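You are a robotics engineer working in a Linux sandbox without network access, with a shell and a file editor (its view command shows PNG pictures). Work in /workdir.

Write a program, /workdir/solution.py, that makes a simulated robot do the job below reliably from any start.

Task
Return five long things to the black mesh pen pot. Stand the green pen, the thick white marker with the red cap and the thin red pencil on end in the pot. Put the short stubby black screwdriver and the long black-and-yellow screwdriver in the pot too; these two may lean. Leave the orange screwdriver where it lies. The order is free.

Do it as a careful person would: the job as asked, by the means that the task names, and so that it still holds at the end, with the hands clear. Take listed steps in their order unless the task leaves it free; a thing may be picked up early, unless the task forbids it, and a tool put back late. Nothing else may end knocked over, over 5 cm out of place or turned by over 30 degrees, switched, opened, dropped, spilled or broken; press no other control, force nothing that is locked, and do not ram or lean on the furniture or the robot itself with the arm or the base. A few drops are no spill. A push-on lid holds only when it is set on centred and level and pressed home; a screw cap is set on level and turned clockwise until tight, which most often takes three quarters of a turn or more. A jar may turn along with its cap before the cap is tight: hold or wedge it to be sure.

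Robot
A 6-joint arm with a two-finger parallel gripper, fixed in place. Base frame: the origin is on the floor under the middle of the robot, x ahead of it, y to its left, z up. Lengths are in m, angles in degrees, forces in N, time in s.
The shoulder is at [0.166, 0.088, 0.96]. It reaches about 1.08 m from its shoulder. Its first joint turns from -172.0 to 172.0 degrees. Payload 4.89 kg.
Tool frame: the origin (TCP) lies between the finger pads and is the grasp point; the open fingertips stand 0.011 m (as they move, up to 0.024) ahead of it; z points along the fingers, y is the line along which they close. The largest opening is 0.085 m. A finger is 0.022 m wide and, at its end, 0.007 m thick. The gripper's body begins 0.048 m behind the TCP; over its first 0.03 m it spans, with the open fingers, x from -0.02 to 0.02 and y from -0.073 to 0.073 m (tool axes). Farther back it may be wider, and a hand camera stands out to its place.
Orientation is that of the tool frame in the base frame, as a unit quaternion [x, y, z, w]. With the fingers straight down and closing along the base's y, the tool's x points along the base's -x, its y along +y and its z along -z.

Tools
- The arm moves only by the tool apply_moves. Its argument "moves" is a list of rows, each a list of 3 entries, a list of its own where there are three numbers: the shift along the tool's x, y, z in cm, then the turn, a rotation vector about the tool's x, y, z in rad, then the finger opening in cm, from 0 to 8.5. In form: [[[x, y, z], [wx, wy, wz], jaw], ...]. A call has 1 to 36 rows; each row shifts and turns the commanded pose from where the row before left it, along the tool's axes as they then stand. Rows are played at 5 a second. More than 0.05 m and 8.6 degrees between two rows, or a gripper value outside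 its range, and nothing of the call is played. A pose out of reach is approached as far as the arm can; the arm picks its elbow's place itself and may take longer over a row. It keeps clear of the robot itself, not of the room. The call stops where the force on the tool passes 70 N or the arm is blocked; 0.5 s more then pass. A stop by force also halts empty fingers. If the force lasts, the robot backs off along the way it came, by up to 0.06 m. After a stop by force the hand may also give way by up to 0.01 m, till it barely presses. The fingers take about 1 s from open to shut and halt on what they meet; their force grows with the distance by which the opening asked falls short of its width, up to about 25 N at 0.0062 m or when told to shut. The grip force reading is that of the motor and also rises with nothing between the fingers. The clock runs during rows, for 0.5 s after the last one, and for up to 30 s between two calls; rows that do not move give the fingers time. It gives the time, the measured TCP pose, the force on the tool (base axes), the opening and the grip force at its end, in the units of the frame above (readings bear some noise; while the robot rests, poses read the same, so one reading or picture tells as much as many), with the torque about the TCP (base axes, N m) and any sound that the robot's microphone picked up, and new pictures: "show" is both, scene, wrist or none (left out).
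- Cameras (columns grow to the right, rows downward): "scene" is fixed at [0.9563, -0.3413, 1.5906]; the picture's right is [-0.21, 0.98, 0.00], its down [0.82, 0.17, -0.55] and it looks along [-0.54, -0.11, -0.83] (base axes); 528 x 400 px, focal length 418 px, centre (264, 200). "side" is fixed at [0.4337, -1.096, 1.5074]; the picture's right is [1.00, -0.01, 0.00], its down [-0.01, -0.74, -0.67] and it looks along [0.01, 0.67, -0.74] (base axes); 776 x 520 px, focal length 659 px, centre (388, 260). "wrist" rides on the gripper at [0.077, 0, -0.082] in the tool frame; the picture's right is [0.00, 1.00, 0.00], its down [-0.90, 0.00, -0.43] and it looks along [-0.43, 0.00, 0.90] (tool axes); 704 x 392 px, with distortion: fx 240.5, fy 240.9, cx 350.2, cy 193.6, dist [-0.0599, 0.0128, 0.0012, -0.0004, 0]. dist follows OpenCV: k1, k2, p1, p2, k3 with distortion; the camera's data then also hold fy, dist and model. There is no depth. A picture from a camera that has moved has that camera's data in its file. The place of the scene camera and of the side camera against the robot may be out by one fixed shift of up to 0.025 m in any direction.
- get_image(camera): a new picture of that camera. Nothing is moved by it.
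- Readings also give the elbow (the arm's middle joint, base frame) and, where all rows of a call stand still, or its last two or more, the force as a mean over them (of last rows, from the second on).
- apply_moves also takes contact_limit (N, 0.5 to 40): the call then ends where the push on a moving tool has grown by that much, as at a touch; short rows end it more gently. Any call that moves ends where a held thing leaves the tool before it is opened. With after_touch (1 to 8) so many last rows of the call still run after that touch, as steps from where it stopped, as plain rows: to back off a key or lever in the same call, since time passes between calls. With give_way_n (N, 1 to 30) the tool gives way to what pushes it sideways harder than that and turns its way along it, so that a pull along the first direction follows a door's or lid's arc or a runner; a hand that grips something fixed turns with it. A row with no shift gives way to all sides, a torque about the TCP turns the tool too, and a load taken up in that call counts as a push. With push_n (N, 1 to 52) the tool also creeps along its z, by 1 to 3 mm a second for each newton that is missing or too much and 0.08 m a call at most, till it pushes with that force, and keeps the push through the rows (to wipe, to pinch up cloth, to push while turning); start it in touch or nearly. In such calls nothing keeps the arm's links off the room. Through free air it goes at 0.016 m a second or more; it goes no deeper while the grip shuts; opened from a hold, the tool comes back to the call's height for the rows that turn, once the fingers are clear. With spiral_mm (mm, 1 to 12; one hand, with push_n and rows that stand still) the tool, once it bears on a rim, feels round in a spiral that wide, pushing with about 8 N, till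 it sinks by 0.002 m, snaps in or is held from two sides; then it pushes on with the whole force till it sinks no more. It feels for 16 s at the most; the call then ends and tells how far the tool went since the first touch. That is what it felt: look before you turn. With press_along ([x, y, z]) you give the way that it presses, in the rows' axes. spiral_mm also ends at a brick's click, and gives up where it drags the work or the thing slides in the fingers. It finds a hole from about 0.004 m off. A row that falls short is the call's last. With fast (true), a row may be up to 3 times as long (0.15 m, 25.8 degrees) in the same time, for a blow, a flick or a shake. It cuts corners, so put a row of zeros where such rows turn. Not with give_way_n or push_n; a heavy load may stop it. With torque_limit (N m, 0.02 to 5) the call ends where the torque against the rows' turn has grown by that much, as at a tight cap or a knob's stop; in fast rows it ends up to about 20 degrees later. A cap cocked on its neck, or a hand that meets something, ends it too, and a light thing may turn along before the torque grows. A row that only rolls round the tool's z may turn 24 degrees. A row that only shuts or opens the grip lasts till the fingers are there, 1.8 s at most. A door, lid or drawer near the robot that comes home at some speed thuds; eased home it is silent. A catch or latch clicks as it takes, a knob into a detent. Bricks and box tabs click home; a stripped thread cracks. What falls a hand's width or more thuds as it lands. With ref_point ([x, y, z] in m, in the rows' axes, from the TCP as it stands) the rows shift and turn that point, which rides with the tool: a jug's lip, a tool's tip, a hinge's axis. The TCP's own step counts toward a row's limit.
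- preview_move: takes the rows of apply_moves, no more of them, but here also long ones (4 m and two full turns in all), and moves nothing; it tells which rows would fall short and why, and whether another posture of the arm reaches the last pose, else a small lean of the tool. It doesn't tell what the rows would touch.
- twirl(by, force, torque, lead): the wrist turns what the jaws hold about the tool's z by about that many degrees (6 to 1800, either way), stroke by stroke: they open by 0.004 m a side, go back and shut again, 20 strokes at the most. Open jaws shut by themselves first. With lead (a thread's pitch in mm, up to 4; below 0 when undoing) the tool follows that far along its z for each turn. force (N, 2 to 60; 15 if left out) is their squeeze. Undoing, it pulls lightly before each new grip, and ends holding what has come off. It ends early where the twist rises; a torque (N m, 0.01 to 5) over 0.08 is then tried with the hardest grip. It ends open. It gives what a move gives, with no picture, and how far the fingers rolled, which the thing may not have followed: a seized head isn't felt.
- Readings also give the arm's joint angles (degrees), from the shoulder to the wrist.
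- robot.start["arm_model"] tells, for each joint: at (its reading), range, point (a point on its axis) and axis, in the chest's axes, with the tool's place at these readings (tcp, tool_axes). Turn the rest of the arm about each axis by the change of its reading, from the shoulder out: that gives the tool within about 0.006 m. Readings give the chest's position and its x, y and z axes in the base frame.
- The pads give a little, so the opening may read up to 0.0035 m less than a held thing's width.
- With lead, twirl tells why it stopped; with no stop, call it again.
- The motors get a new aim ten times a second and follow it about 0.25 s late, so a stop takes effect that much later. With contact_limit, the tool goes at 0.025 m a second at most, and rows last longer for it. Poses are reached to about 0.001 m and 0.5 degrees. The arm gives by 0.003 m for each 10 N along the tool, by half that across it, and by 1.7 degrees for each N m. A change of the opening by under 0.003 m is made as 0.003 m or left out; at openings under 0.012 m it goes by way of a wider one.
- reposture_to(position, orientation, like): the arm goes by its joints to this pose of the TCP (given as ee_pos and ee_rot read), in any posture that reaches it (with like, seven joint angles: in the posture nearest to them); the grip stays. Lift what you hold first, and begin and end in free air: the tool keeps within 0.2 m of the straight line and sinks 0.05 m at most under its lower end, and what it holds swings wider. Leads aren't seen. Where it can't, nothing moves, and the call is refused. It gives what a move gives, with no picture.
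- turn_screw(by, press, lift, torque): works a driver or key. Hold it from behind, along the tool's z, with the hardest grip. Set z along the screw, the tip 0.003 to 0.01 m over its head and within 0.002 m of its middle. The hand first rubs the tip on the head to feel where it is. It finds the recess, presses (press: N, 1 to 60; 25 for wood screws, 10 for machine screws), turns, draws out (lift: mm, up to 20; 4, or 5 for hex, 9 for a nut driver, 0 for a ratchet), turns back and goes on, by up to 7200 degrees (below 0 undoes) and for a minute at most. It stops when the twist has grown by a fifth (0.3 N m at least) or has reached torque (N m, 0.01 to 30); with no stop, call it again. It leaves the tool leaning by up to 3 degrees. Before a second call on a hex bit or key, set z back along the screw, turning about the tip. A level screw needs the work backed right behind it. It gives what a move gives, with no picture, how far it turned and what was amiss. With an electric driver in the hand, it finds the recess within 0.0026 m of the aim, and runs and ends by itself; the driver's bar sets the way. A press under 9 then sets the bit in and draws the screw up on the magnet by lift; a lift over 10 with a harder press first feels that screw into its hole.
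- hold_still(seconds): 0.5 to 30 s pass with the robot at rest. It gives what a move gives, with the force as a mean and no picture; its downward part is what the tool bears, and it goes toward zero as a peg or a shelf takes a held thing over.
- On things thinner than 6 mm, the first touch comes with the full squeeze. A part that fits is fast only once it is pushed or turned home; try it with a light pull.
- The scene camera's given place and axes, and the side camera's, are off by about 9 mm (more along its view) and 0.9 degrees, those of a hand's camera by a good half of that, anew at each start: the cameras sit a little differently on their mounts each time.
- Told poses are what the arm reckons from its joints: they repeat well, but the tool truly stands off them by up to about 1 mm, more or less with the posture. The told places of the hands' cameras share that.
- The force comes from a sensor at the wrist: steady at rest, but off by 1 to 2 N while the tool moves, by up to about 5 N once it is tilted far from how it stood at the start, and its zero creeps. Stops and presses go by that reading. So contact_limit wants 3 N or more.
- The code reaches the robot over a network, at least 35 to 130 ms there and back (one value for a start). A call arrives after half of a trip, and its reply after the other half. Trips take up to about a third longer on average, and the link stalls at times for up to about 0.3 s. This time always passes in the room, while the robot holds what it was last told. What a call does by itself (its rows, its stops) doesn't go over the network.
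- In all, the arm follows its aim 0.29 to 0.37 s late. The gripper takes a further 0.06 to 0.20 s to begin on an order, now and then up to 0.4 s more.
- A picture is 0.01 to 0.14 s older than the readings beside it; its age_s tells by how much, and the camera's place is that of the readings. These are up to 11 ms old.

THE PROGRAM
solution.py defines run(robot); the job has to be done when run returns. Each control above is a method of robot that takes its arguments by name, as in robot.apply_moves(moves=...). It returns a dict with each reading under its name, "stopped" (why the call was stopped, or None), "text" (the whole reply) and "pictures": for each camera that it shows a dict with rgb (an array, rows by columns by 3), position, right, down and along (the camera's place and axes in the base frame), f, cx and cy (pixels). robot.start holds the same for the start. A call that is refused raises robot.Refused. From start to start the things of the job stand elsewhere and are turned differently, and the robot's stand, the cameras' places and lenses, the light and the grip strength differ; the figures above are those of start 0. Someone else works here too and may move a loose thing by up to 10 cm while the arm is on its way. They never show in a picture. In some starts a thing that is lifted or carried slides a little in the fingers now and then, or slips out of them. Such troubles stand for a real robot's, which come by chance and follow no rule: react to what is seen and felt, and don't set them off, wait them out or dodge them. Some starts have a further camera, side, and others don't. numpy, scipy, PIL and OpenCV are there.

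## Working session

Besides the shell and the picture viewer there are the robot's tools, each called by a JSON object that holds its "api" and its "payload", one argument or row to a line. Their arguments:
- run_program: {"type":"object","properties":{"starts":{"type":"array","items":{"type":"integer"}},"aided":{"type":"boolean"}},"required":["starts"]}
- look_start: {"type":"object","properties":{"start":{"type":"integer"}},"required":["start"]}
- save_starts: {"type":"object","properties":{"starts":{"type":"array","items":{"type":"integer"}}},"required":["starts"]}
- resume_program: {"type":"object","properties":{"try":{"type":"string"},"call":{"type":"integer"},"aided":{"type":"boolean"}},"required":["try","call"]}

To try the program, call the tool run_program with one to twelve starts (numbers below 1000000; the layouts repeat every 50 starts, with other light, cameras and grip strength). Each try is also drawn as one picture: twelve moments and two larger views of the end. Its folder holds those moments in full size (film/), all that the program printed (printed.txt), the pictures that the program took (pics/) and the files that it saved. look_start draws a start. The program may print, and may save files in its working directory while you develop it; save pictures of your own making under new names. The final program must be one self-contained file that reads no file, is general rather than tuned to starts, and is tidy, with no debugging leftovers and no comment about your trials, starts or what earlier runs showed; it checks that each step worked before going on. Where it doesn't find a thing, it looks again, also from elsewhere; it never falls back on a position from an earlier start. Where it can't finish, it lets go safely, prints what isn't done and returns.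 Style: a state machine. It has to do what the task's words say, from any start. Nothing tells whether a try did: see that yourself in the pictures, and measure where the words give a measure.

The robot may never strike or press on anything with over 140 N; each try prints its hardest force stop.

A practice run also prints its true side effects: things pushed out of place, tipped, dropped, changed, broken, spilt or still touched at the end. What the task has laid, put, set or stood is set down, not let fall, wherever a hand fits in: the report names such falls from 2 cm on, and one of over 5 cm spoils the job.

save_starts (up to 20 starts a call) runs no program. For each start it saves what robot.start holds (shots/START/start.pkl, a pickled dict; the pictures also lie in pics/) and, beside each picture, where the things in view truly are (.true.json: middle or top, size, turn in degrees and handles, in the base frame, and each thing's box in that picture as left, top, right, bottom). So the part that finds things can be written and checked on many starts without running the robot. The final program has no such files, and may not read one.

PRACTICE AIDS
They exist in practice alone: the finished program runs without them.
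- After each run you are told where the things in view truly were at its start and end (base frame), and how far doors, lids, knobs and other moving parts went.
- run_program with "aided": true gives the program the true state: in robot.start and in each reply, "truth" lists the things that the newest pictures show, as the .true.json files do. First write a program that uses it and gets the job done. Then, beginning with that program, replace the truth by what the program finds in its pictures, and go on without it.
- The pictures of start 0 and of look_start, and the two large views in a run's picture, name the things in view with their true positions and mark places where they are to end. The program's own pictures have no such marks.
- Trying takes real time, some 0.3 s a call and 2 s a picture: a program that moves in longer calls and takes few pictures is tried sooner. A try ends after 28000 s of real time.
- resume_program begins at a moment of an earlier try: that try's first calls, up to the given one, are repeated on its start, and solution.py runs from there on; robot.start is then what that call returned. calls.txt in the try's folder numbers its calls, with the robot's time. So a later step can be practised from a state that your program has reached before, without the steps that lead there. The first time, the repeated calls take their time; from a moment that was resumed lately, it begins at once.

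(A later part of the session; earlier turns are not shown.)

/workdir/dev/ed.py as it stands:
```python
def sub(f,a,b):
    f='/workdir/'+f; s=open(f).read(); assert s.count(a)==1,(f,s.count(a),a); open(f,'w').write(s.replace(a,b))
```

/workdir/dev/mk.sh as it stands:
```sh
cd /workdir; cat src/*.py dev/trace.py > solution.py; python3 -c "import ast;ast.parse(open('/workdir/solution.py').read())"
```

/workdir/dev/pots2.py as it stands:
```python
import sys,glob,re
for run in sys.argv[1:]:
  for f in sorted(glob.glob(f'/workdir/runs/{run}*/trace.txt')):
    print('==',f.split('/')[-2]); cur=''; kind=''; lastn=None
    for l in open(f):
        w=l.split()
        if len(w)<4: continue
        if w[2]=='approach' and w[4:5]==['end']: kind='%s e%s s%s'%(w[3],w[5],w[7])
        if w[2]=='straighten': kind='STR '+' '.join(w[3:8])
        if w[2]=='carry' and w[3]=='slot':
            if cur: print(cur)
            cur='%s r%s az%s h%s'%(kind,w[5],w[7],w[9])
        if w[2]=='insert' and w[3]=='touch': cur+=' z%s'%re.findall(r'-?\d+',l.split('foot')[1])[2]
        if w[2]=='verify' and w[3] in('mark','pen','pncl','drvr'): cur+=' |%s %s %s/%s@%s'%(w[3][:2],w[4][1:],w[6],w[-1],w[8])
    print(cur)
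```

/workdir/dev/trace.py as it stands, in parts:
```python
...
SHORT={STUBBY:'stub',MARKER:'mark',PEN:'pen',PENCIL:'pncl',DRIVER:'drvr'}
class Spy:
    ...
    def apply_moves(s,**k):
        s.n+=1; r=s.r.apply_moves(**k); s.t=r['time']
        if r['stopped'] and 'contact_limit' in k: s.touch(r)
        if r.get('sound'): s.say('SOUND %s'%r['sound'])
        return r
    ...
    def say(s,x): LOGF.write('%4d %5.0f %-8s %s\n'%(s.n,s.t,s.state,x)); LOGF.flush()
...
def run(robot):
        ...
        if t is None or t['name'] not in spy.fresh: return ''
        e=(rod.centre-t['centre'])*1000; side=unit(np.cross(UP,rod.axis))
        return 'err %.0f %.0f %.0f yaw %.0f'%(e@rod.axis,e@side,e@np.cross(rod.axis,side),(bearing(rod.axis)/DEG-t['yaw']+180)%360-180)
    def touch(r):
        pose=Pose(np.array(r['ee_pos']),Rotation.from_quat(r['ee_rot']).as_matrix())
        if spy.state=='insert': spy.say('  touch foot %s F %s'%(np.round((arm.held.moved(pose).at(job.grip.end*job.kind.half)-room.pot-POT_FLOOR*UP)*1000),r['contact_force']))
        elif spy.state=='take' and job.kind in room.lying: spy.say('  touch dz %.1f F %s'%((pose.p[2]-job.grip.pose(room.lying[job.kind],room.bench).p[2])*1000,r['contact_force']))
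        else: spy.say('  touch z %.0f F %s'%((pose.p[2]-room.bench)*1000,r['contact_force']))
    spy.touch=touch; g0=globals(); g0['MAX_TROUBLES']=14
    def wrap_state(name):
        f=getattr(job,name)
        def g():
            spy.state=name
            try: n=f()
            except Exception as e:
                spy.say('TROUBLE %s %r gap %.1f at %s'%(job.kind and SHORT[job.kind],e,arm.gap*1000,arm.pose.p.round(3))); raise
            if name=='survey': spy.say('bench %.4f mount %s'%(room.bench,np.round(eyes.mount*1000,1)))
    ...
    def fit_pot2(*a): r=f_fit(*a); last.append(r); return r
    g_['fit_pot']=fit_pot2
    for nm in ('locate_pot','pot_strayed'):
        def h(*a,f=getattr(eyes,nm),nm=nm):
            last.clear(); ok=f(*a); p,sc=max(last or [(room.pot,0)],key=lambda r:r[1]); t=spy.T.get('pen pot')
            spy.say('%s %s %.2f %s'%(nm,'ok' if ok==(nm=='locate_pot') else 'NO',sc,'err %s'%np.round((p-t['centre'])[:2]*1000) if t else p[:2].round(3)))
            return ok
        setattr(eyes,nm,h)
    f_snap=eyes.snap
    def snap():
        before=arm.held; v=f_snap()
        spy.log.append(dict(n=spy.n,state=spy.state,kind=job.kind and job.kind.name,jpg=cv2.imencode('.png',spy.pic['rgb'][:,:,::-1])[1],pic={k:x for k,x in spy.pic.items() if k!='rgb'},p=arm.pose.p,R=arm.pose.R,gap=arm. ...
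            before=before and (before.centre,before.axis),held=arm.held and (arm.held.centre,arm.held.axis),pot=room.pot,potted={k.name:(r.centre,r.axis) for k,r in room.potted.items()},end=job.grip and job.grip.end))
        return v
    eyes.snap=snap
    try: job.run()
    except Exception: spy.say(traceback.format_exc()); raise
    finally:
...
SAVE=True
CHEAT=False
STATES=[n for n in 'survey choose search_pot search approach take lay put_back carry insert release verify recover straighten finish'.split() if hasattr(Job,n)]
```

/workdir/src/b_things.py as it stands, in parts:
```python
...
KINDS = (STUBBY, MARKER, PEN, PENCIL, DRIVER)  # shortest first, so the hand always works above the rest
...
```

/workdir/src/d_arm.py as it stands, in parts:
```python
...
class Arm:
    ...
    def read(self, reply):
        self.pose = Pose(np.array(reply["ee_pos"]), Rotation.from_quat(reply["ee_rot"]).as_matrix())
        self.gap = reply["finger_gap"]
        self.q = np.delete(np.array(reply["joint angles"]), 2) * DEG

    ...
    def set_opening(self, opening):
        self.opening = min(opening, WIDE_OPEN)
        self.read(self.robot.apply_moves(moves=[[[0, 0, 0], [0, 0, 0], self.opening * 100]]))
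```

{"api": "run_program", "payload": {
  "starts": [23,27,34,35,36,37,38,39],
  "aided": true
}}

```text
start 23: the program ran to its end; ended at 609 s after 304 calls; force stops 0; side effects: none; picture: runs/018_start23/film.png
truly, at the start (base frame, m): pen middle [0.774, -0.324, 0.755], turned 51.0 degrees; pen pot middle [0.409, -0.761, 0.799], turned 71.0 degrees; marker pen middle [0.62, -0.343, 0.759], turned -2.0 degrees; pencil middle [0.398, -0.394, 0.754], turned -44.0 degrees; stubby screwdriver middle [0.428, -0.597, 0.766], turned -23.0 degrees; flat screwdriver middle [0.286, -0.606, 0.765], turned 76.0 degrees
truly, at the end (base frame, m): pen middle [0.394, -0.754, 0.82], turned 115.0 degrees; pen pot middle [0.411, -0.767, 0.799], turned 71.0 degrees; marker pen middle [0.388, -0.779, 0.821], turned -70.0 degrees; pencil middle [0.437, -0.75, 0.84], turned 27.0 degrees; stubby screwdriver middle [0.435, -0.776, 0.8], turned 24.0 degrees; flat screwdriver middle [0.399, -0.746, 0.858], turned -27.0 degrees; cross screwdriver middle [0.338, -0.935, 0.765], turned -94.0 degrees; pliers middle [0.201, -0.902, 0.758], turned 168.0 degrees; parts scale middle [0.14, -0.72, 0.759], turned 180.0 degrees; red power slider middle [0.45, -0.99, 0.783], slid to 0.011 (shut 0.0, open 0.011); white data plug at the switch middle [0.515, -0.926, 0.765], turned -180.0 degrees; parts scale tare button middle [0.085, -0.634, 0.769], slid to -0.0 (shut 0.0, open 0.002); insulating tape middle [0.265, -1.015, 0.759], turned 180.0 degrees; orange rescue stick middle [0.577, -0.822, 0.754], turned -105.0 degrees; blue backup stick middle [0.587, -0.775, 0.754], turned -70.0 degrees; network switch middle [0.5, -0.973, 0.765], turned -180.0 degrees
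truly, parts that move: left arrow key slides from 0 (shut) to 2 (open) mm: -0 at the start, -0 to -0 on the way, -0 at the end; down arrow key slides from 0 (shut) to 2 (open) mm: -0 at the start, -0 to -0 on the way, -0 at the end; right arrow key slides from 0 (shut) to 2 (open) mm: -0 at the start, -0 to -0 on the way, -0 at the end; right Ctrl key slides from 0 (shut) to 2 (open) mm: -0 at the start, -0 to -0 on the way, -0 at the end; Alt Gr key slides from 0 (shut) to 2 (open) mm: -0 at the start, -0 to -0 on the way, -0 at the end; up arrow key slides from 0 (shut) to 2 (open) mm: -0 at the start, -0 to -0 on the way, -0 at the end; Slash key slides from 0 (shut) to 2 (open) mm: -0 at the start, -0 to -0 on the way, -0 at the end; parts scale tare button slides from 0 (shut) to 2 (open) mm: -0 at the start, -0 to -0 on the way, -0 at the end
carry: stopped in row 4: the held thing left the tool; the commanded pose is now the measured one
take: stopped in row 5: the held thing left the tool; the commanded pose is now the measured one
take: stopped in row 5: the held thing left the tool; the commanded pose is now the measured one
insert: the long screwdriver didn't get to the bottom of the pot
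insert: the long screwdriver didn't get to the bottom of the pot

start 27: the program ran to its end; ended at 448 s after 242 calls; force stops 0; side effects: none; picture: runs/018_start27/film.png
truly, at the start (base frame, m): pen middle [0.55, -0.395, 0.755], turned 85.0 degrees; pen pot middle [0.501, -0.697, 0.799], turned -80.0 degrees; marker pen middle [0.797, -0.442, 0.759], turned 166.0 degrees; pencil middle [0.469, -0.464, 0.754], turned -121.0 degrees; stubby screwdriver middle [0.253, -0.386, 0.766], turned 31.0 degrees; flat screwdriver middle [0.335, -0.706, 0.765], turned -44.0 degrees; parts scale tare button middle [0.085, -0.634, 0.769], slid to -0.0 (shut 0.0, open 0.002); parts scale middle [0.14, -0.72, 0.759], turned 180.0 degrees; nut middle [-0.048, -0.648, 0.768], turned -180.0 degrees
truly, at the end (base frame, m): pen middle [0.481, -0.681, 0.824], turned 135.0 degrees; pen pot middle [0.502, -0.698, 0.799], turned -80.0 degrees; marker pen middle [0.483, -0.71, 0.821], turned -61.0 degrees; pencil middle [0.518, -0.671, 0.839], turned 61.0 degrees; stubby screwdriver middle [0.513, -0.708, 0.801], turned 129.0 degrees; flat screwdriver middle [0.496, -0.659, 0.859], turned -83.0 degrees; blue backup stick middle [0.587, -0.775, 0.754], turned -70.0 degrees; orange rescue stick middle [0.577, -0.822, 0.754], turned -105.0 degrees; cross screwdriver middle [0.338, -0.935, 0.765], turned -94.0 degrees; white data plug at the switch middle [0.515, -0.926, 0.765], turned -180.0 degrees; memory card middle [0.648, -0.678, 0.751], turned -140.0 degrees; memory card middle [0.654, -0.728, 0.751], turned 162.0 degrees; parts scale middle [0.14, -0.72, 0.759], turned 180.0 degrees; spare drive middle [0.65, -0.788, 0.751], turned -156.0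 degrees; red power slider middle [0.45, -0.99, 0.783], slid to 0.011 (shut 0.0, open 0.011); pliers middle [0.201, -0.902, 0.758], turned 168.0 degrees
truly, parts that move: parts scale tare button slides from 0 (shut) to 2 (open) mm: -0 at the start, -0 to -0 on the way, -0 at the end; down arrow key slides from 0 (shut) to 2 (open) mm: -0 at the start, -0 to -0 on the way, -0 at the end; right arrow key slides from 0 (shut) to 2 (open) mm: -0 at the start, -0 to -0 on the way, -0 at the end; left arrow key slides from 0 (shut) to 2 (open) mm: -0 at the start, -0 to -0 on the way, -0 at the end; right Ctrl key slides from 0 (shut) to 2 (open) mm: -0 at the start, -0 to -0 on the way, -0 at the end; up arrow key slides from 0 (shut) to 2 (open) mm: -0 at the start, -0 to -0 on the way, -0 at the end; Alt Gr key slides from 0 (shut) to 2 (open) mm: -0 at the start, -0 to -0 on the way, -0 at the end; right Shift key slides from 0 (shut) to 2 (open) mm: -0 at the start, -0 to -0 on the way, -0 at the end
take: stopped in row 7: the held thing left the tool; the commanded pose is now the measured one
take: stopped in row 6: the held thing left the tool; the commanded pose is now the measured one
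take: stopped in row 5: the held thing left the tool; the commanded pose is now the measured one
take: stopped in row 5: the held thing left the tool; the commanded pose is now the measured one

start 34: the program ran to its end; ended at 460 s after 247 calls; force stops 0; side effects: none; picture: runs/018_start34/film.png
truly, at the start (base frame, m): pen middle [0.679, -0.39, 0.755], turned -55.0 degrees; pen pot middle [0.418, -0.716, 0.799], turned -159.0 degrees; marker pen middle [0.488, -0.416, 0.759], turned 166.0 degrees; pencil middle [0.483, -0.489, 0.754], turned -19.0 degrees; stubby screwdriver middle [0.256, -0.555, 0.766], turned 44.0 degrees; flat screwdriver middle [0.3, -0.635, 0.765], turned -180.0 degrees; parts scale tare button middle [0.085, -0.684, 0.769], slid to -0.0 (shut 0.0, open 0.002)
truly, at the end (base frame, m): pen middle [0.399, -0.706, 0.824], turned -36.0 degrees; pen pot middle [0.42, -0.72, 0.799], turned -159.0 degrees; marker pen middle [0.4, -0.733, 0.821], turned 78.0 degrees; pencil middle [0.436, -0.693, 0.839], turned 70.0 degrees; stubby screwdriver middle [0.43, -0.732, 0.801], turned 130.0 degrees; flat screwdriver middle [0.405, -0.684, 0.852], turned -72.0 degrees; parts scale middle [0.14, -0.77, 0.759], turned 180.0 degrees; parts scale tare button middle [0.085, -0.684, 0.769], slid to -0.0 (shut 0.0, open 0.002); cross screwdriver middle [0.338, -0.985, 0.765], turned -94.0 degrees; pliers middle [0.201, -0.952, 0.758], turned 168.0 degrees; blue backup stick middle [0.587, -0.825, 0.754], turned -70.0 degrees; orange rescue stick middle [0.577, -0.872, 0.754], turned -105.0 degrees; white data plug at the switch middle [0.515, -0.976, 0.765], turned -180.0 degrees; red power slider middle [0.45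, -1.04, 0.783], slid to 0.011 (shut 0.0, open 0.011); memory card middle [0.648, -0.728, 0.751], turned -140.0 degrees; memory card middle [0.654, -0.778, 0.751], turned 162.0 degrees
truly, parts that move: parts scale tare button slides from 0 (shut) to 2 (open) mm: -0 at the start, -0 to -0 on the way, -0 at the end; right arrow key slides from 0 (shut) to 2 (open) mm: -0 at the start, -0 to -0 on the way, -0 at the end; down arrow key slides from 0 (shut) to 2 (open) mm: -0 at the start, -0 to -0 on the way, -0 at the end; right Ctrl key slides from 0 (shut) to 2 (open) mm: -0 at the start, -0 to -0 on the way, -0 at the end; right Shift key slides from 0 (shut) to 2 (open) mm: -0 at the start, -0 to -0 on the way, -0 at the end; Alt Gr key slides from 0 (shut) to 2 (open) mm: -0 at the start, -0 to -0 on the way, -0 at the end; left arrow key slides from 0 (shut) to 2 (open) mm: -0 at the start, -0 to -0 on the way, -0 at the end; up arrow key slides from 0 (shut) to 2 (open) mm: -0 at the start, -0 to -0 on the way, -0 at the end
carry: stopped in row 19: the held thing left the tool; the commanded pose is now the measured one
carry: stopped in row 5: the held thing left the tool; the commanded pose is now the measured one

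start 35: the program ran to its end; ended at 348 s after 190 calls; force stops 0; side effects: none; picture: runs/018_start35/film.png
truly, at the start (base frame, m): pen middle [0.457, -0.387, 0.755], turned 29.0 degrees; pen pot middle [0.276, -0.687, 0.799], turned 99.0 degrees; marker pen middle [0.624, -0.356, 0.759], turned -32.0 degrees; pencil middle [0.522, -0.675, 0.754], turned 121.0 degrees; stubby screwdriver middle [0.318, -0.427, 0.766], turned -5.0 degrees; flat screwdriver middle [0.25, -0.585, 0.765], turned -180.0 degrees
truly, at the end (base frame, m): pen middle [0.259, -0.67, 0.824], turned 117.0 degrees; pen pot middle [0.277, -0.689, 0.799], turned 99.0 degrees; marker pen middle [0.256, -0.701, 0.821], turned -113.0 degrees; pencil middle [0.298, -0.666, 0.839], turned 52.0 degrees; stubby screwdriver middle [0.285, -0.703, 0.801], turned 115.0 degrees; flat screwdriver middle [0.27, -0.649, 0.857], turned -83.0 degrees; parts scale middle [0.09, -0.72, 0.759], turned 180.0 degrees; pliers middle [0.151, -0.902, 0.758], turned 168.0 degrees; cross screwdriver middle [0.288, -0.935, 0.765], turned -94.0 degrees; steel parts dish middle [-0.12, -0.66, 0.771], turned 180.0 degrees; nut middle [-0.124, -0.68, 0.768], turned -155.0 degrees; nut middle [-0.142, -0.644, 0.768], turned -130.0 degrees
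truly, parts that move: right arrow key slides from 0 (shut) to 2 (open) mm: -0 at the start, -0 to -0 on the way, -0 at the end; down arrow key slides from 0 (shut) to 2 (open) mm: -0 at the start, -0 to -0 on the way, -0 at the end; left arrow key slides from 0 (shut) to 2 (open) mm: -0 at the start, -0 to -0 on the way, -0 at the end; up arrow key slides from 0 (shut) to 2 (open) mm: -0 at the start, -0 to -0 on the way, -0 at the end; right Shift key slides from 0 (shut) to 2 (open) mm: -0 at the start, -0 to -0 on the way, -0 at the end; parts scale tare button slides from 0 (shut) to 2 (open) mm: -0 at the start, -0 to -0 on the way, -0 at the end; red power slider slides from 0 (shut) to 11 (open) mm: 11 at the start, 11 to 11 on the way, 11 at the end; Alt Gr key slides from 0 (shut) to 2 (open) mm: -0 at the start, -0 to -0 on the way, -0 at the end
take: stopped in row 6: the held thing left the tool; the commanded pose is now the measured one

start 36: the program ran to its end; ended at 369 s after 183 calls; force stops 0; side effects: none; picture: runs/018_start36/film.png
truly, at the start (base frame, m): pen middle [0.684, -0.451, 0.755], turned 59.0 degrees; pen pot middle [0.486, -0.717, 0.799], turned -37.0 degrees; marker pen middle [0.774, -0.401, 0.759], turned -79.0 degrees; pencil middle [0.538, -0.428, 0.754], turned -56.0 degrees; stubby screwdriver middle [0.37, -0.478, 0.766], turned -129.0 degrees; flat screwdriver middle [0.3, -0.585, 0.765], turned -180.0 degrees
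truly, at the end (base frame, m): pen middle [0.469, -0.7, 0.824], turned 140.0 degrees; pen pot middle [0.488, -0.718, 0.799], turned -36.0 degrees; marker pen middle [0.47, -0.729, 0.821], turned -62.0 degrees; pencil middle [0.504, -0.692, 0.839], turned 65.0 degrees; stubby screwdriver middle [0.499, -0.73, 0.801], turned 128.0 degrees; flat screwdriver middle [0.477, -0.681, 0.858], turned -79.0 degrees; cross screwdriver middle [0.338, -0.935, 0.765], turned -94.0 degrees; blue backup stick middle [0.587, -0.775, 0.754], turned -70.0 degrees; orange rescue stick middle [0.577, -0.822, 0.754], turned -105.0 degrees; white data plug at the switch middle [0.515, -0.926, 0.765], turned -180.0 degrees; parts scale middle [0.14, -0.72, 0.759], turned 180.0 degrees; red power slider middle [0.45, -0.99, 0.783], slid to 0.011 (shut 0.0, open 0.011); pliers middle [0.201, -0.902, 0.758], turned 168.0 degrees; memory card middle [0.648, -0.678, 0.751], turned -140.0 degrees; network switch middle [0.5, -0.973, 0.765], turned -180.0 degrees; memory card middle [0.654, -0.728, 0.751], turned 162.0 degrees
truly, parts that move: right Ctrl key slides from 0 (shut) to 2 (open) mm: -0 at the start, -0 to -0 on the way, -0 at the end; Alt Gr key slides from 0 (shut) to 2 (open) mm: -0 at the start, -0 to -0 on the way, -0 at the end; Slash key slides from 0 (shut) to 2 (open) mm: -0 at the start, -0 to -0 on the way, -0 at the end; right Shift key slides from 0 (shut) to 2 (open) mm: -0 at the start, -0 to -0 on the way, -0 at the end; full stop key slides from 0 (shut) to 2 (open) mm: -0 at the start, -0 to -0 on the way, -0 at the end; Comma key slides from 0 (shut) to 2 (open) mm: -0 at the start, -0 to -0 on the way, -0 at the end; space bar slides from 0 (shut) to 2 (open)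 mm: -0 at the start, -0 to -0 on the way, -0 at the end; down arrow key slides from 0 (shut) to 2 (open) mm: -0 at the start, -0 to -0 on the way, -0 at the end

start 37: the program ran to its end; ended at 350 s after 183 calls; force stops 0; side effects: none; picture: runs/018_start37/film.png
truly, at the start (base frame, m): pen middle [0.711, -0.41, 0.755], turned -54.0 degrees; pen pot middle [0.354, -0.718, 0.799], turned -76.0 degrees; marker pen middle [0.584, -0.431, 0.759], turned -69.0 degrees; pencil middle [0.256, -0.496, 0.754], turned -39.0 degrees; stubby screwdriver middle [0.515, -0.42, 0.766], turned -91.0 degrees; flat screwdriver middle [0.348, -0.62, 0.765], turned 179.0 degrees
truly, at the end (base frame, m): pen middle [0.337, -0.699, 0.824], turned -27.0 degrees; pen pot middle [0.354, -0.718, 0.799], turned -76.0 degrees; marker pen middle [0.336, -0.726, 0.821], turned -71.0 degrees; pencil middle [0.377, -0.695, 0.839], turned 41.0 degrees; stubby screwdriver middle [0.364, -0.73, 0.801], turned 119.0 degrees; flat screwdriver middle [0.353, -0.68, 0.859], turned -109.0 degrees; parts scale middle [0.09, -0.77, 0.759], turned 180.0 degrees; parts scale tare button middle [0.035, -0.684, 0.769], slid to -0.0 (shut 0.0, open 0.002); pliers middle [0.151, -0.952, 0.758], turned 168.0 degrees; cross screwdriver middle [0.288, -0.985, 0.765], turned -94.0 degrees; blue backup stick middle [0.537, -0.825, 0.754], turned -70.0 degrees; orange rescue stick middle [0.527, -0.872, 0.754], turned -105.0 degrees; white data plug at the switch middle [0.465, -0.976, 0.765], turned -180.0 degrees; red power slider middle [0.4, -1.04, 0.783], slid to 0.011 (shut 0.0, open 0.011); memory card middle [0.598, -0.728, 0.751], turned -140.0 degrees
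truly, parts that move: down arrow key slides from 0 (shut) to 2 (open) mm: -0 at the start, -0 to -0 on the way, -0 at the end; left arrow key slides from 0 (shut) to 2 (open) mm: -0 at the start, -0 to -0 on the way, -0 at the end; right arrow key slides from 0 (shut) to 2 (open) mm: -0 at the start, -0 to -0 on the way, -0 at the end; right Ctrl key slides from 0 (shut) to 2 (open) mm: -0 at the start, -0 to -0 on the way, -0 at the end; up arrow key slides from 0 (shut) to 2 (open) mm: -0 at the start, -0 to -0 on the way, -0 at the end; Alt Gr key slides from 0 (shut) to 2 (open) mm: -0 at the start, -0 to -0 on the way, -0 at the end; right Shift key slides from 0 (shut) to 2 (open) mm: -0 at the start, -0 to -0 on the way, -0 at the end; parts scale tare button slides from 0 (shut) to 2 (open) mm: -0 at the start, -0 to -0 on the way, -0 at the end
take: the fingers missed the pen

start 38: the program ran to its end; ended at 363 s after 183 calls; force stops 0; side effects: none; picture: runs/018_start38/film.png
truly, at the start (base frame, m): pen middle [0.944, -0.413, 0.755], turned 97.0 degrees; pen pot middle [0.555, -0.728, 0.799], turned -10.0 degrees; marker pen middle [0.614, -0.607, 0.759], turned 50.0 degrees; pencil middle [0.516, -0.545, 0.754], turned -106.0 degrees; stubby screwdriver middle [0.352, -0.812, 0.766], turned 37.0 degrees; flat screwdriver middle [0.341, -0.599, 0.765], turned 91.0 degrees; parts scale tare button middle [0.135, -0.684, 0.769], slid to -0.0 (shut 0.0, open 0.002); nut middle [0.002, -0.698, 0.768], turned -180.0 degrees; nut middle [-0.042, -0.694, 0.768], turned -130.0 degrees; steel parts dish middle [-0.02, -0.71, 0.771], turned 180.0 degrees; nut middle [-0.024, -0.73, 0.768], turned -155.0 degrees
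truly, at the end (base frame, m): pen middle [0.537, -0.713, 0.824], turned 148.0 degrees; pen pot middle [0.559, -0.73, 0.799], turned -10.0 degrees; marker pen middle [0.541, -0.742, 0.821], turned -58.0 degrees; pencil middle [0.575, -0.703, 0.839], turned -108.0 degrees; stubby screwdriver middle [0.57, -0.74, 0.801], turned 132.0 degrees; flat screwdriver middle [0.544, -0.693, 0.857], turned -78.0 degrees; blue backup stick middle [0.637, -0.825, 0.754], turned -70.0 degrees; orange rescue stick middle [0.627, -0.872, 0.754], turned -105.0 degrees; cross screwdriver middle [0.388, -0.985, 0.765], turned -94.0 degrees; memory card middle [0.698, -0.728, 0.751], turned -140.0 degrees; memory card middle [0.704, -0.778, 0.751], turned 162.0 degrees; white data plug at the switch middle [0.565, -0.976, 0.765], turned -180.0 degrees; spare drive middle [0.7, -0.838, 0.751], turned -156.0 degrees; parts scale middle [0.19, -0.77, 0.759], turned 180.0 degrees; red power slider middle [0.5, -1.04, 0.783], slid to 0.011 (shut 0.0, open 0.011); brass spacer middle [0.693, -0.897, 0.753], turned -75.0 degrees
truly, parts that move: parts scale tare button slides from 0 (shut) to 2 (open) mm: -0 at the start, -0 to -0 on the way, -0 at the end; left arrow key slides from 0 (shut) to 2 (open) mm: -0 at the start, -0 to -0 on the way, -0 at the end; down arrow key slides from 0 (shut) to 2 (open) mm: -0 at the start, -0 to -0 on the way, -0 at the end; right arrow key slides from 0 (shut) to 2 (open) mm: -0 at the start, -0 to -0 on the way, -0 at the end; right Ctrl key slides from 0 (shut) to 2 (open) mm: -0 at the start, -0 to -0 on the way, -0 at the end; Alt Gr key slides from 0 (shut) to 2 (open) mm: -0 at the start, -0 to -0 on the way, -0 at the end; up arrow key slides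 from 0 (shut) to 2 (open) mm: -0 at the start, -0 to -0 on the way, -0 at the end; space bar slides from 0 (shut) to 2 (open) mm: -0 at the start, -0 to -0 on the way, -0 at the end

start 39: the program ran to its end; ended at 362 s after 183 calls; force stops 0; side effects: none; picture: runs/018_start39/film.png
truly, at the start (base frame, m): pen middle [0.639, -0.352, 0.755], turned 39.0 degrees; pen pot middle [0.326, -0.74, 0.799], turned 63.0 degrees; marker pen middle [0.484, -0.341, 0.759], turned 86.0 degrees; pencil middle [0.519, -0.475, 0.754], turned 33.0 degrees; stubby screwdriver middle [0.282, -0.456, 0.766], turned 105.0 degrees; flat screwdriver middle [0.3, -0.585, 0.765], turned 180.0 degrees; nut middle [-0.048, -0.648, 0.768], turned 180.0 degrees; nut middle [-0.092, -0.644, 0.768], turned -130.0 degrees; parts scale tare button middle [0.085, -0.634, 0.769], slid to -0.0 (shut 0.0, open 0.002); steel parts dish middle [-0.07, -0.66, 0.771], turned 180.0 degrees; nut middle [-0.074, -0.68, 0.768], turned -155.0 degrees; parts scale middle [0.14, -0.72, 0.759], turned 180.0 degrees; sponge middle [-0.085, -0.8, 0.766]
truly, at the end (base frame, m): pen middle [0.309, -0.718, 0.824], turned 111.0 degrees; pen pot middle [0.326, -0.741, 0.799], turned 63.0 degrees; marker pen middle [0.305, -0.748, 0.821], turned -75.0 degrees; pencil middle [0.353, -0.723, 0.839], turned 16.0 degrees; stubby screwdriver middle [0.335, -0.753, 0.801], turned 116.0 degrees; flat screwdriver middle [0.325, -0.701, 0.858], turned -103.0 degrees; parts scale middle [0.14, -0.72, 0.759], turned 180.0 degrees; parts scale tare button middle [0.085, -0.634, 0.769], slid to -0.0 (shut 0.0, open 0.002); pliers middle [0.2, -0.902, 0.758], turned 168.0 degrees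; cross screwdriver middle [0.338, -0.935, 0.765], turned -94.0 degrees; empty tape core middle [0.2, -1.0, 0.759], turned 180.0 degrees; nut middle [-0.048, -0.648, 0.768], turned 180.0 degrees; insulating tape middle [0.265, -1.015, 0.759], turned 180.0 degrees; nut middle [-0.074, -0.68, 0.768], turned -155.0 degrees; steel parts dish middle [-0.07, -0.66, 0.771], turned 180.0 degrees; sponge middle [-0.085, -0.8, 0.766]
truly, parts that move: parts scale tare button slides from 0 (shut) to 2 (open) mm: -0 at the start, -0 to -0 on the way, -0 at the end; right arrow key slides from 0 (shut) to 2 (open) mm: -0 at the start, -0 to -0 on the way, -0 at the end; down arrow key slides from 0 (shut) to 2 (open) mm: -0 at the start, -0 to -0 on the way, -0 at the end; up arrow key slides from 0 (shut) to 2 (open) mm: -0 at the start, -0 to -0 on the way, -0 at the end; left arrow key slides from 0 (shut) to 2 (open) mm: -0 at the start, -0 to -0 on the way, -0 at the end; top pedestal drawer slides from 0 (shut) to 455 (open) mm: 0 at the start, 0 to 0 on the way, 0 at the end; red power slider slides from 0 (shut) to 11 (open) mm: 11 at the start, 11 to 11 on the way, 11 at the end
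```

```bash
cd /workdir && python3 dev/pots2.py 018 | cut -c1-120 | grep -v "^stub\|^mark\|^pen "; grep -B7 -A10 "missed" runs/018_start37/trace.txt | cut -c1-140; tail -34 runs/018_start23/trace.txt | cut -c1-140 | grep -v "pot_\|_pot"
```

```text
== 018_start23
pncl e-1 s45 r16 az118 h0 z4 |ma .42 4/0@-131 |pe .34 16/16@-165 |pn .59 10/9@153
drvr e1 s45 r10 az160 h40 z15
drvr e1 s45 r10 az85 h0 z56
drvr e1 s45 r10 az175 h40 z4 |ma .48 0/0@1 |pe .21 14/15@178 |pn .38 26/22@162 |dr .28 16/8@-170
STR slant 45 place 61 gap r16 az103 h-40 z1 |ma .48 1/0@33 |pe .21 14/22@153 |dr .42 13/9@-150 |pn .56 6/0@103
== 018_start27
pncl e-1 s45 r16 az118 h0 z1 |ma .56 1/0@151 |pe .38 12/11@-160 |pn .62 9/6@135
drvr e1 s45 r10 az160 h20 z1 |ma .52 2/0@-161 |pe .21 13/11@-153 |pn .61 9/6@125 |dr .33 12/8@166
== 018_start34
pncl e-1 s45 r16 az118 h0 z0 |ma .46 4/0@-128 |pe .58 9/6@-139 |pn .55 7/9@151
drvr e1 s45 r10 az175 h20 z-2 |ma .37 6/0@-117 |pe .46 9/6@-132 |pn .48 7/9@146 |dr .45 20/19@-179
== 018_start35
pncl e-1 s45 r16 az118 h0 z1 |ma .48 2/0@-116 |pe .47 12/10@-149 |pn .55 11/9@137
drvr e1 s45 r10 az175 h20 z-1 |ma .34 2/0@-85 |pe .30 13/9@-154 |pn .49 11/9@130 |dr .48 14/12@180
== 018_start36
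pncl e-1 s45 r16 az118 h0 z3 |ma .52 0/0@-124 |pe .41 12/11@-149 |pn .63 11/9@148
drvr e1 s45 r10 az160 h40 z4 |ma .45 1/0@-62 |pe .23 13/11@-152 |pn .58 11/9@142 |dr .37 13/9@-176
== 018_start37
pncl e-1 s45 r16 az118 h0 z1 |ma .66 0/0@89 |pe .49 11/2@-133 |pn .53 9/6@125
drvr e1 s45 r10 az160 h20 z2 |ma .55 1/0@-2 |pe .31 14/2@-131 |pn .53 10/6@118 |dr .46 10/7@178
== 018_start38
pncl e1 s45 r16 az118 h0 z-1 |ma .66 1/0@-153 |pe .43 11/9@-147 |pn .65 9/6@139
drvr e1 s55 r10 az160 h40 z2 |ma .50 1/0@-134 |pe .29 10/9@-152 |pn .61 9/6@135 |dr .34 15/10@171
== 018_start39
pncl e-1 s45 r16 az118 h0 z1 |ma .64 1/0@-17 |pe .42 10/10@-170 |pn .63 9/6@123
drvr e1 s45 r10 az160 h20 z-1 |ma .59 1/0@-29 |pe .26 11/10@-174 |pn .58 10/6@94 |dr .45 13/9@167
  78   151 verify   locate_pot ok 0.69 err [0. 1.]
  78   151 verify     stub 0.49 lean 2 az 54 err 2 -0 -1 yaw -141 true 7
  78   151 verify     mark 0.69 lean 0 az 138 err 2 -1 -3 yaw 133 true 0
  80   157 approach locate pen 0.72 [ 0.712 -0.408] err -1 2 0 yaw 0
  83   162 approach locate pen 0.79 [ 0.712 -0.409] err -0 2 0 yaw 0
  84   163 approach pen end 1 slant 45 potting 1 -> take
  86   168 take       touch dz -1.8 F [1.4, 0.1, 1.3]
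  88   170 take     TROUBLE pen Trouble('the fingers missed the pen') gap 0.0 at [ 0.677 -0.361  0.775]
  96   185 search   locate pen 0.69 [ 0.716 -0.471] err -0 1 1 yaw -0
  98   190 approach locate pen 0.70 [ 0.716 -0.47 ] err -1 2 1 yaw 1
 101   194 approach locate pen 0.77 [ 0.716 -0.47 ] err -1 2 1 yaw 1
 102   195 approach pen end 1 slant 45 potting 1 -> take
 104   201 take       touch dz -1.8 F [1.7, 0.1, 0.7]
 107   205 take     slant 45 place -42 gap 12.4
 109   211 carry    locate_pot ok 0.63 err [1. 2.]
 109   211 carry    slot r 14 az -150 hand 0 -> insert
 112   216 insert   pot_strayed ok 0.00 err [1. 2.]
 114   224 insert     touch foot [-8. 10.  1.] F [1.3, 0.6, 0.2]
 242   473 carry    slot r 10 az 160 hand 40 -> insert
 246   486 insert     touch foot [ 1. 11. 15.] F [-0.3, -0.5, 1.9]
 246   486 insert   TROUBLE drvr Trouble("the long screwdriver didn't get to the bottom of the pot") gap 32.3 at [ 0.405 -0.728  0.945]
 250   492 carry    slot r 10 az 85 hand 0 -> insert
 254   503 insert     touch foot [10.  3. 56.] F [0.5, -0.7, 2.9]
 254   503 insert   TROUBLE drvr Trouble("the long screwdriver didn't get to the bottom of the pot") gap 32.3 at [ 0.416 -0.76   0.988]
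 258   508 carry    slot r 10 az 175 hand 40 -> insert
 263   524 insert     touch foot [-4. 10.  4.] F [-0.8, -1.2, 3.3]
 263   524 insert   -> release
 280   550 verify     stub 0.43 lean 1 az 141 err 2 3 0 yaw 109 true 7
 280   550 verify     mark 0.48 lean 0 az 1 err 1 -0 -2 yaw -2 true 0
 280   550 verify     pen 0.21 lean 14 az 178 err -0 -1 4 yaw -0 true 15
 280   550 verify     pncl 0.38 lean 26 az 162 err 1 -2 3 yaw 4 true 22
 280   550 verify     drvr 0.28 lean 16 az -170 err 2 0 10 yaw 9 true 8
 286   574 straighten slant 45 place 61 gap 7.6
 288   577 carry    slot r 16 az 103 hand -40 -> insert
 293   594 insert     touch foot [15.  8.  1.] F [0.5, -0.5, 2.6]
 293   594 insert   -> release
 304   608 verify     stub 0.43 lean 1 az 141 err 3 10 15 yaw 44 true 10
 304   608 verify     mark 0.48 lean 1 az 33 err 2 -0 -2 yaw 29 true 0
 304   608 verify     pen 0.21 lean 14 az 153 err 1 1 6 yaw -36 true 22
 304   608 verify     drvr 0.42 lean 13 az -150 err -0 -6 4 yaw -16 true 9
 304   608 verify     pncl 0.56 lean 6 az 103 err 1 -4 1 yaw 2 true 0
```

```bash
cd /workdir && python3 - <<'EOF'
exec(open('dev/ed.py').read())
f='dev/trace.py'
sub(f,"""    f_snap=eyes.snap
""","""    if DROPS:
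        rs=np.random.default_rng(int(robot.start['pictures']['wrist']['rgb'].sum())%1000); todo=[KINDS[i] for i in rs.choice(5,DROPS,replace=False)]; f_ps=eyes.pot_strayed
        def ps():
            r=f_ps()
            if job.kind in todo:
                todo.remove(job.kind); spy.say('TEST DROP %s'%SHORT[job.kind])
                robot.apply_moves(moves=[[[0,0,0],[0,0,0],arm.gap*100+1.5]]); arm.set_opening(0)
            return r
        eyes.pot_strayed=ps
    f_snap=eyes.snap
""")
sub(f,"CHEAT=False\n","CHEAT=False\nDROPS=2\n")
sub(f,"g0['MAX_TROUBLES']=14","g0['MAX_TROUBLES']=24")
EOF
sh dev/mk.sh
```

```text
(no output)
```

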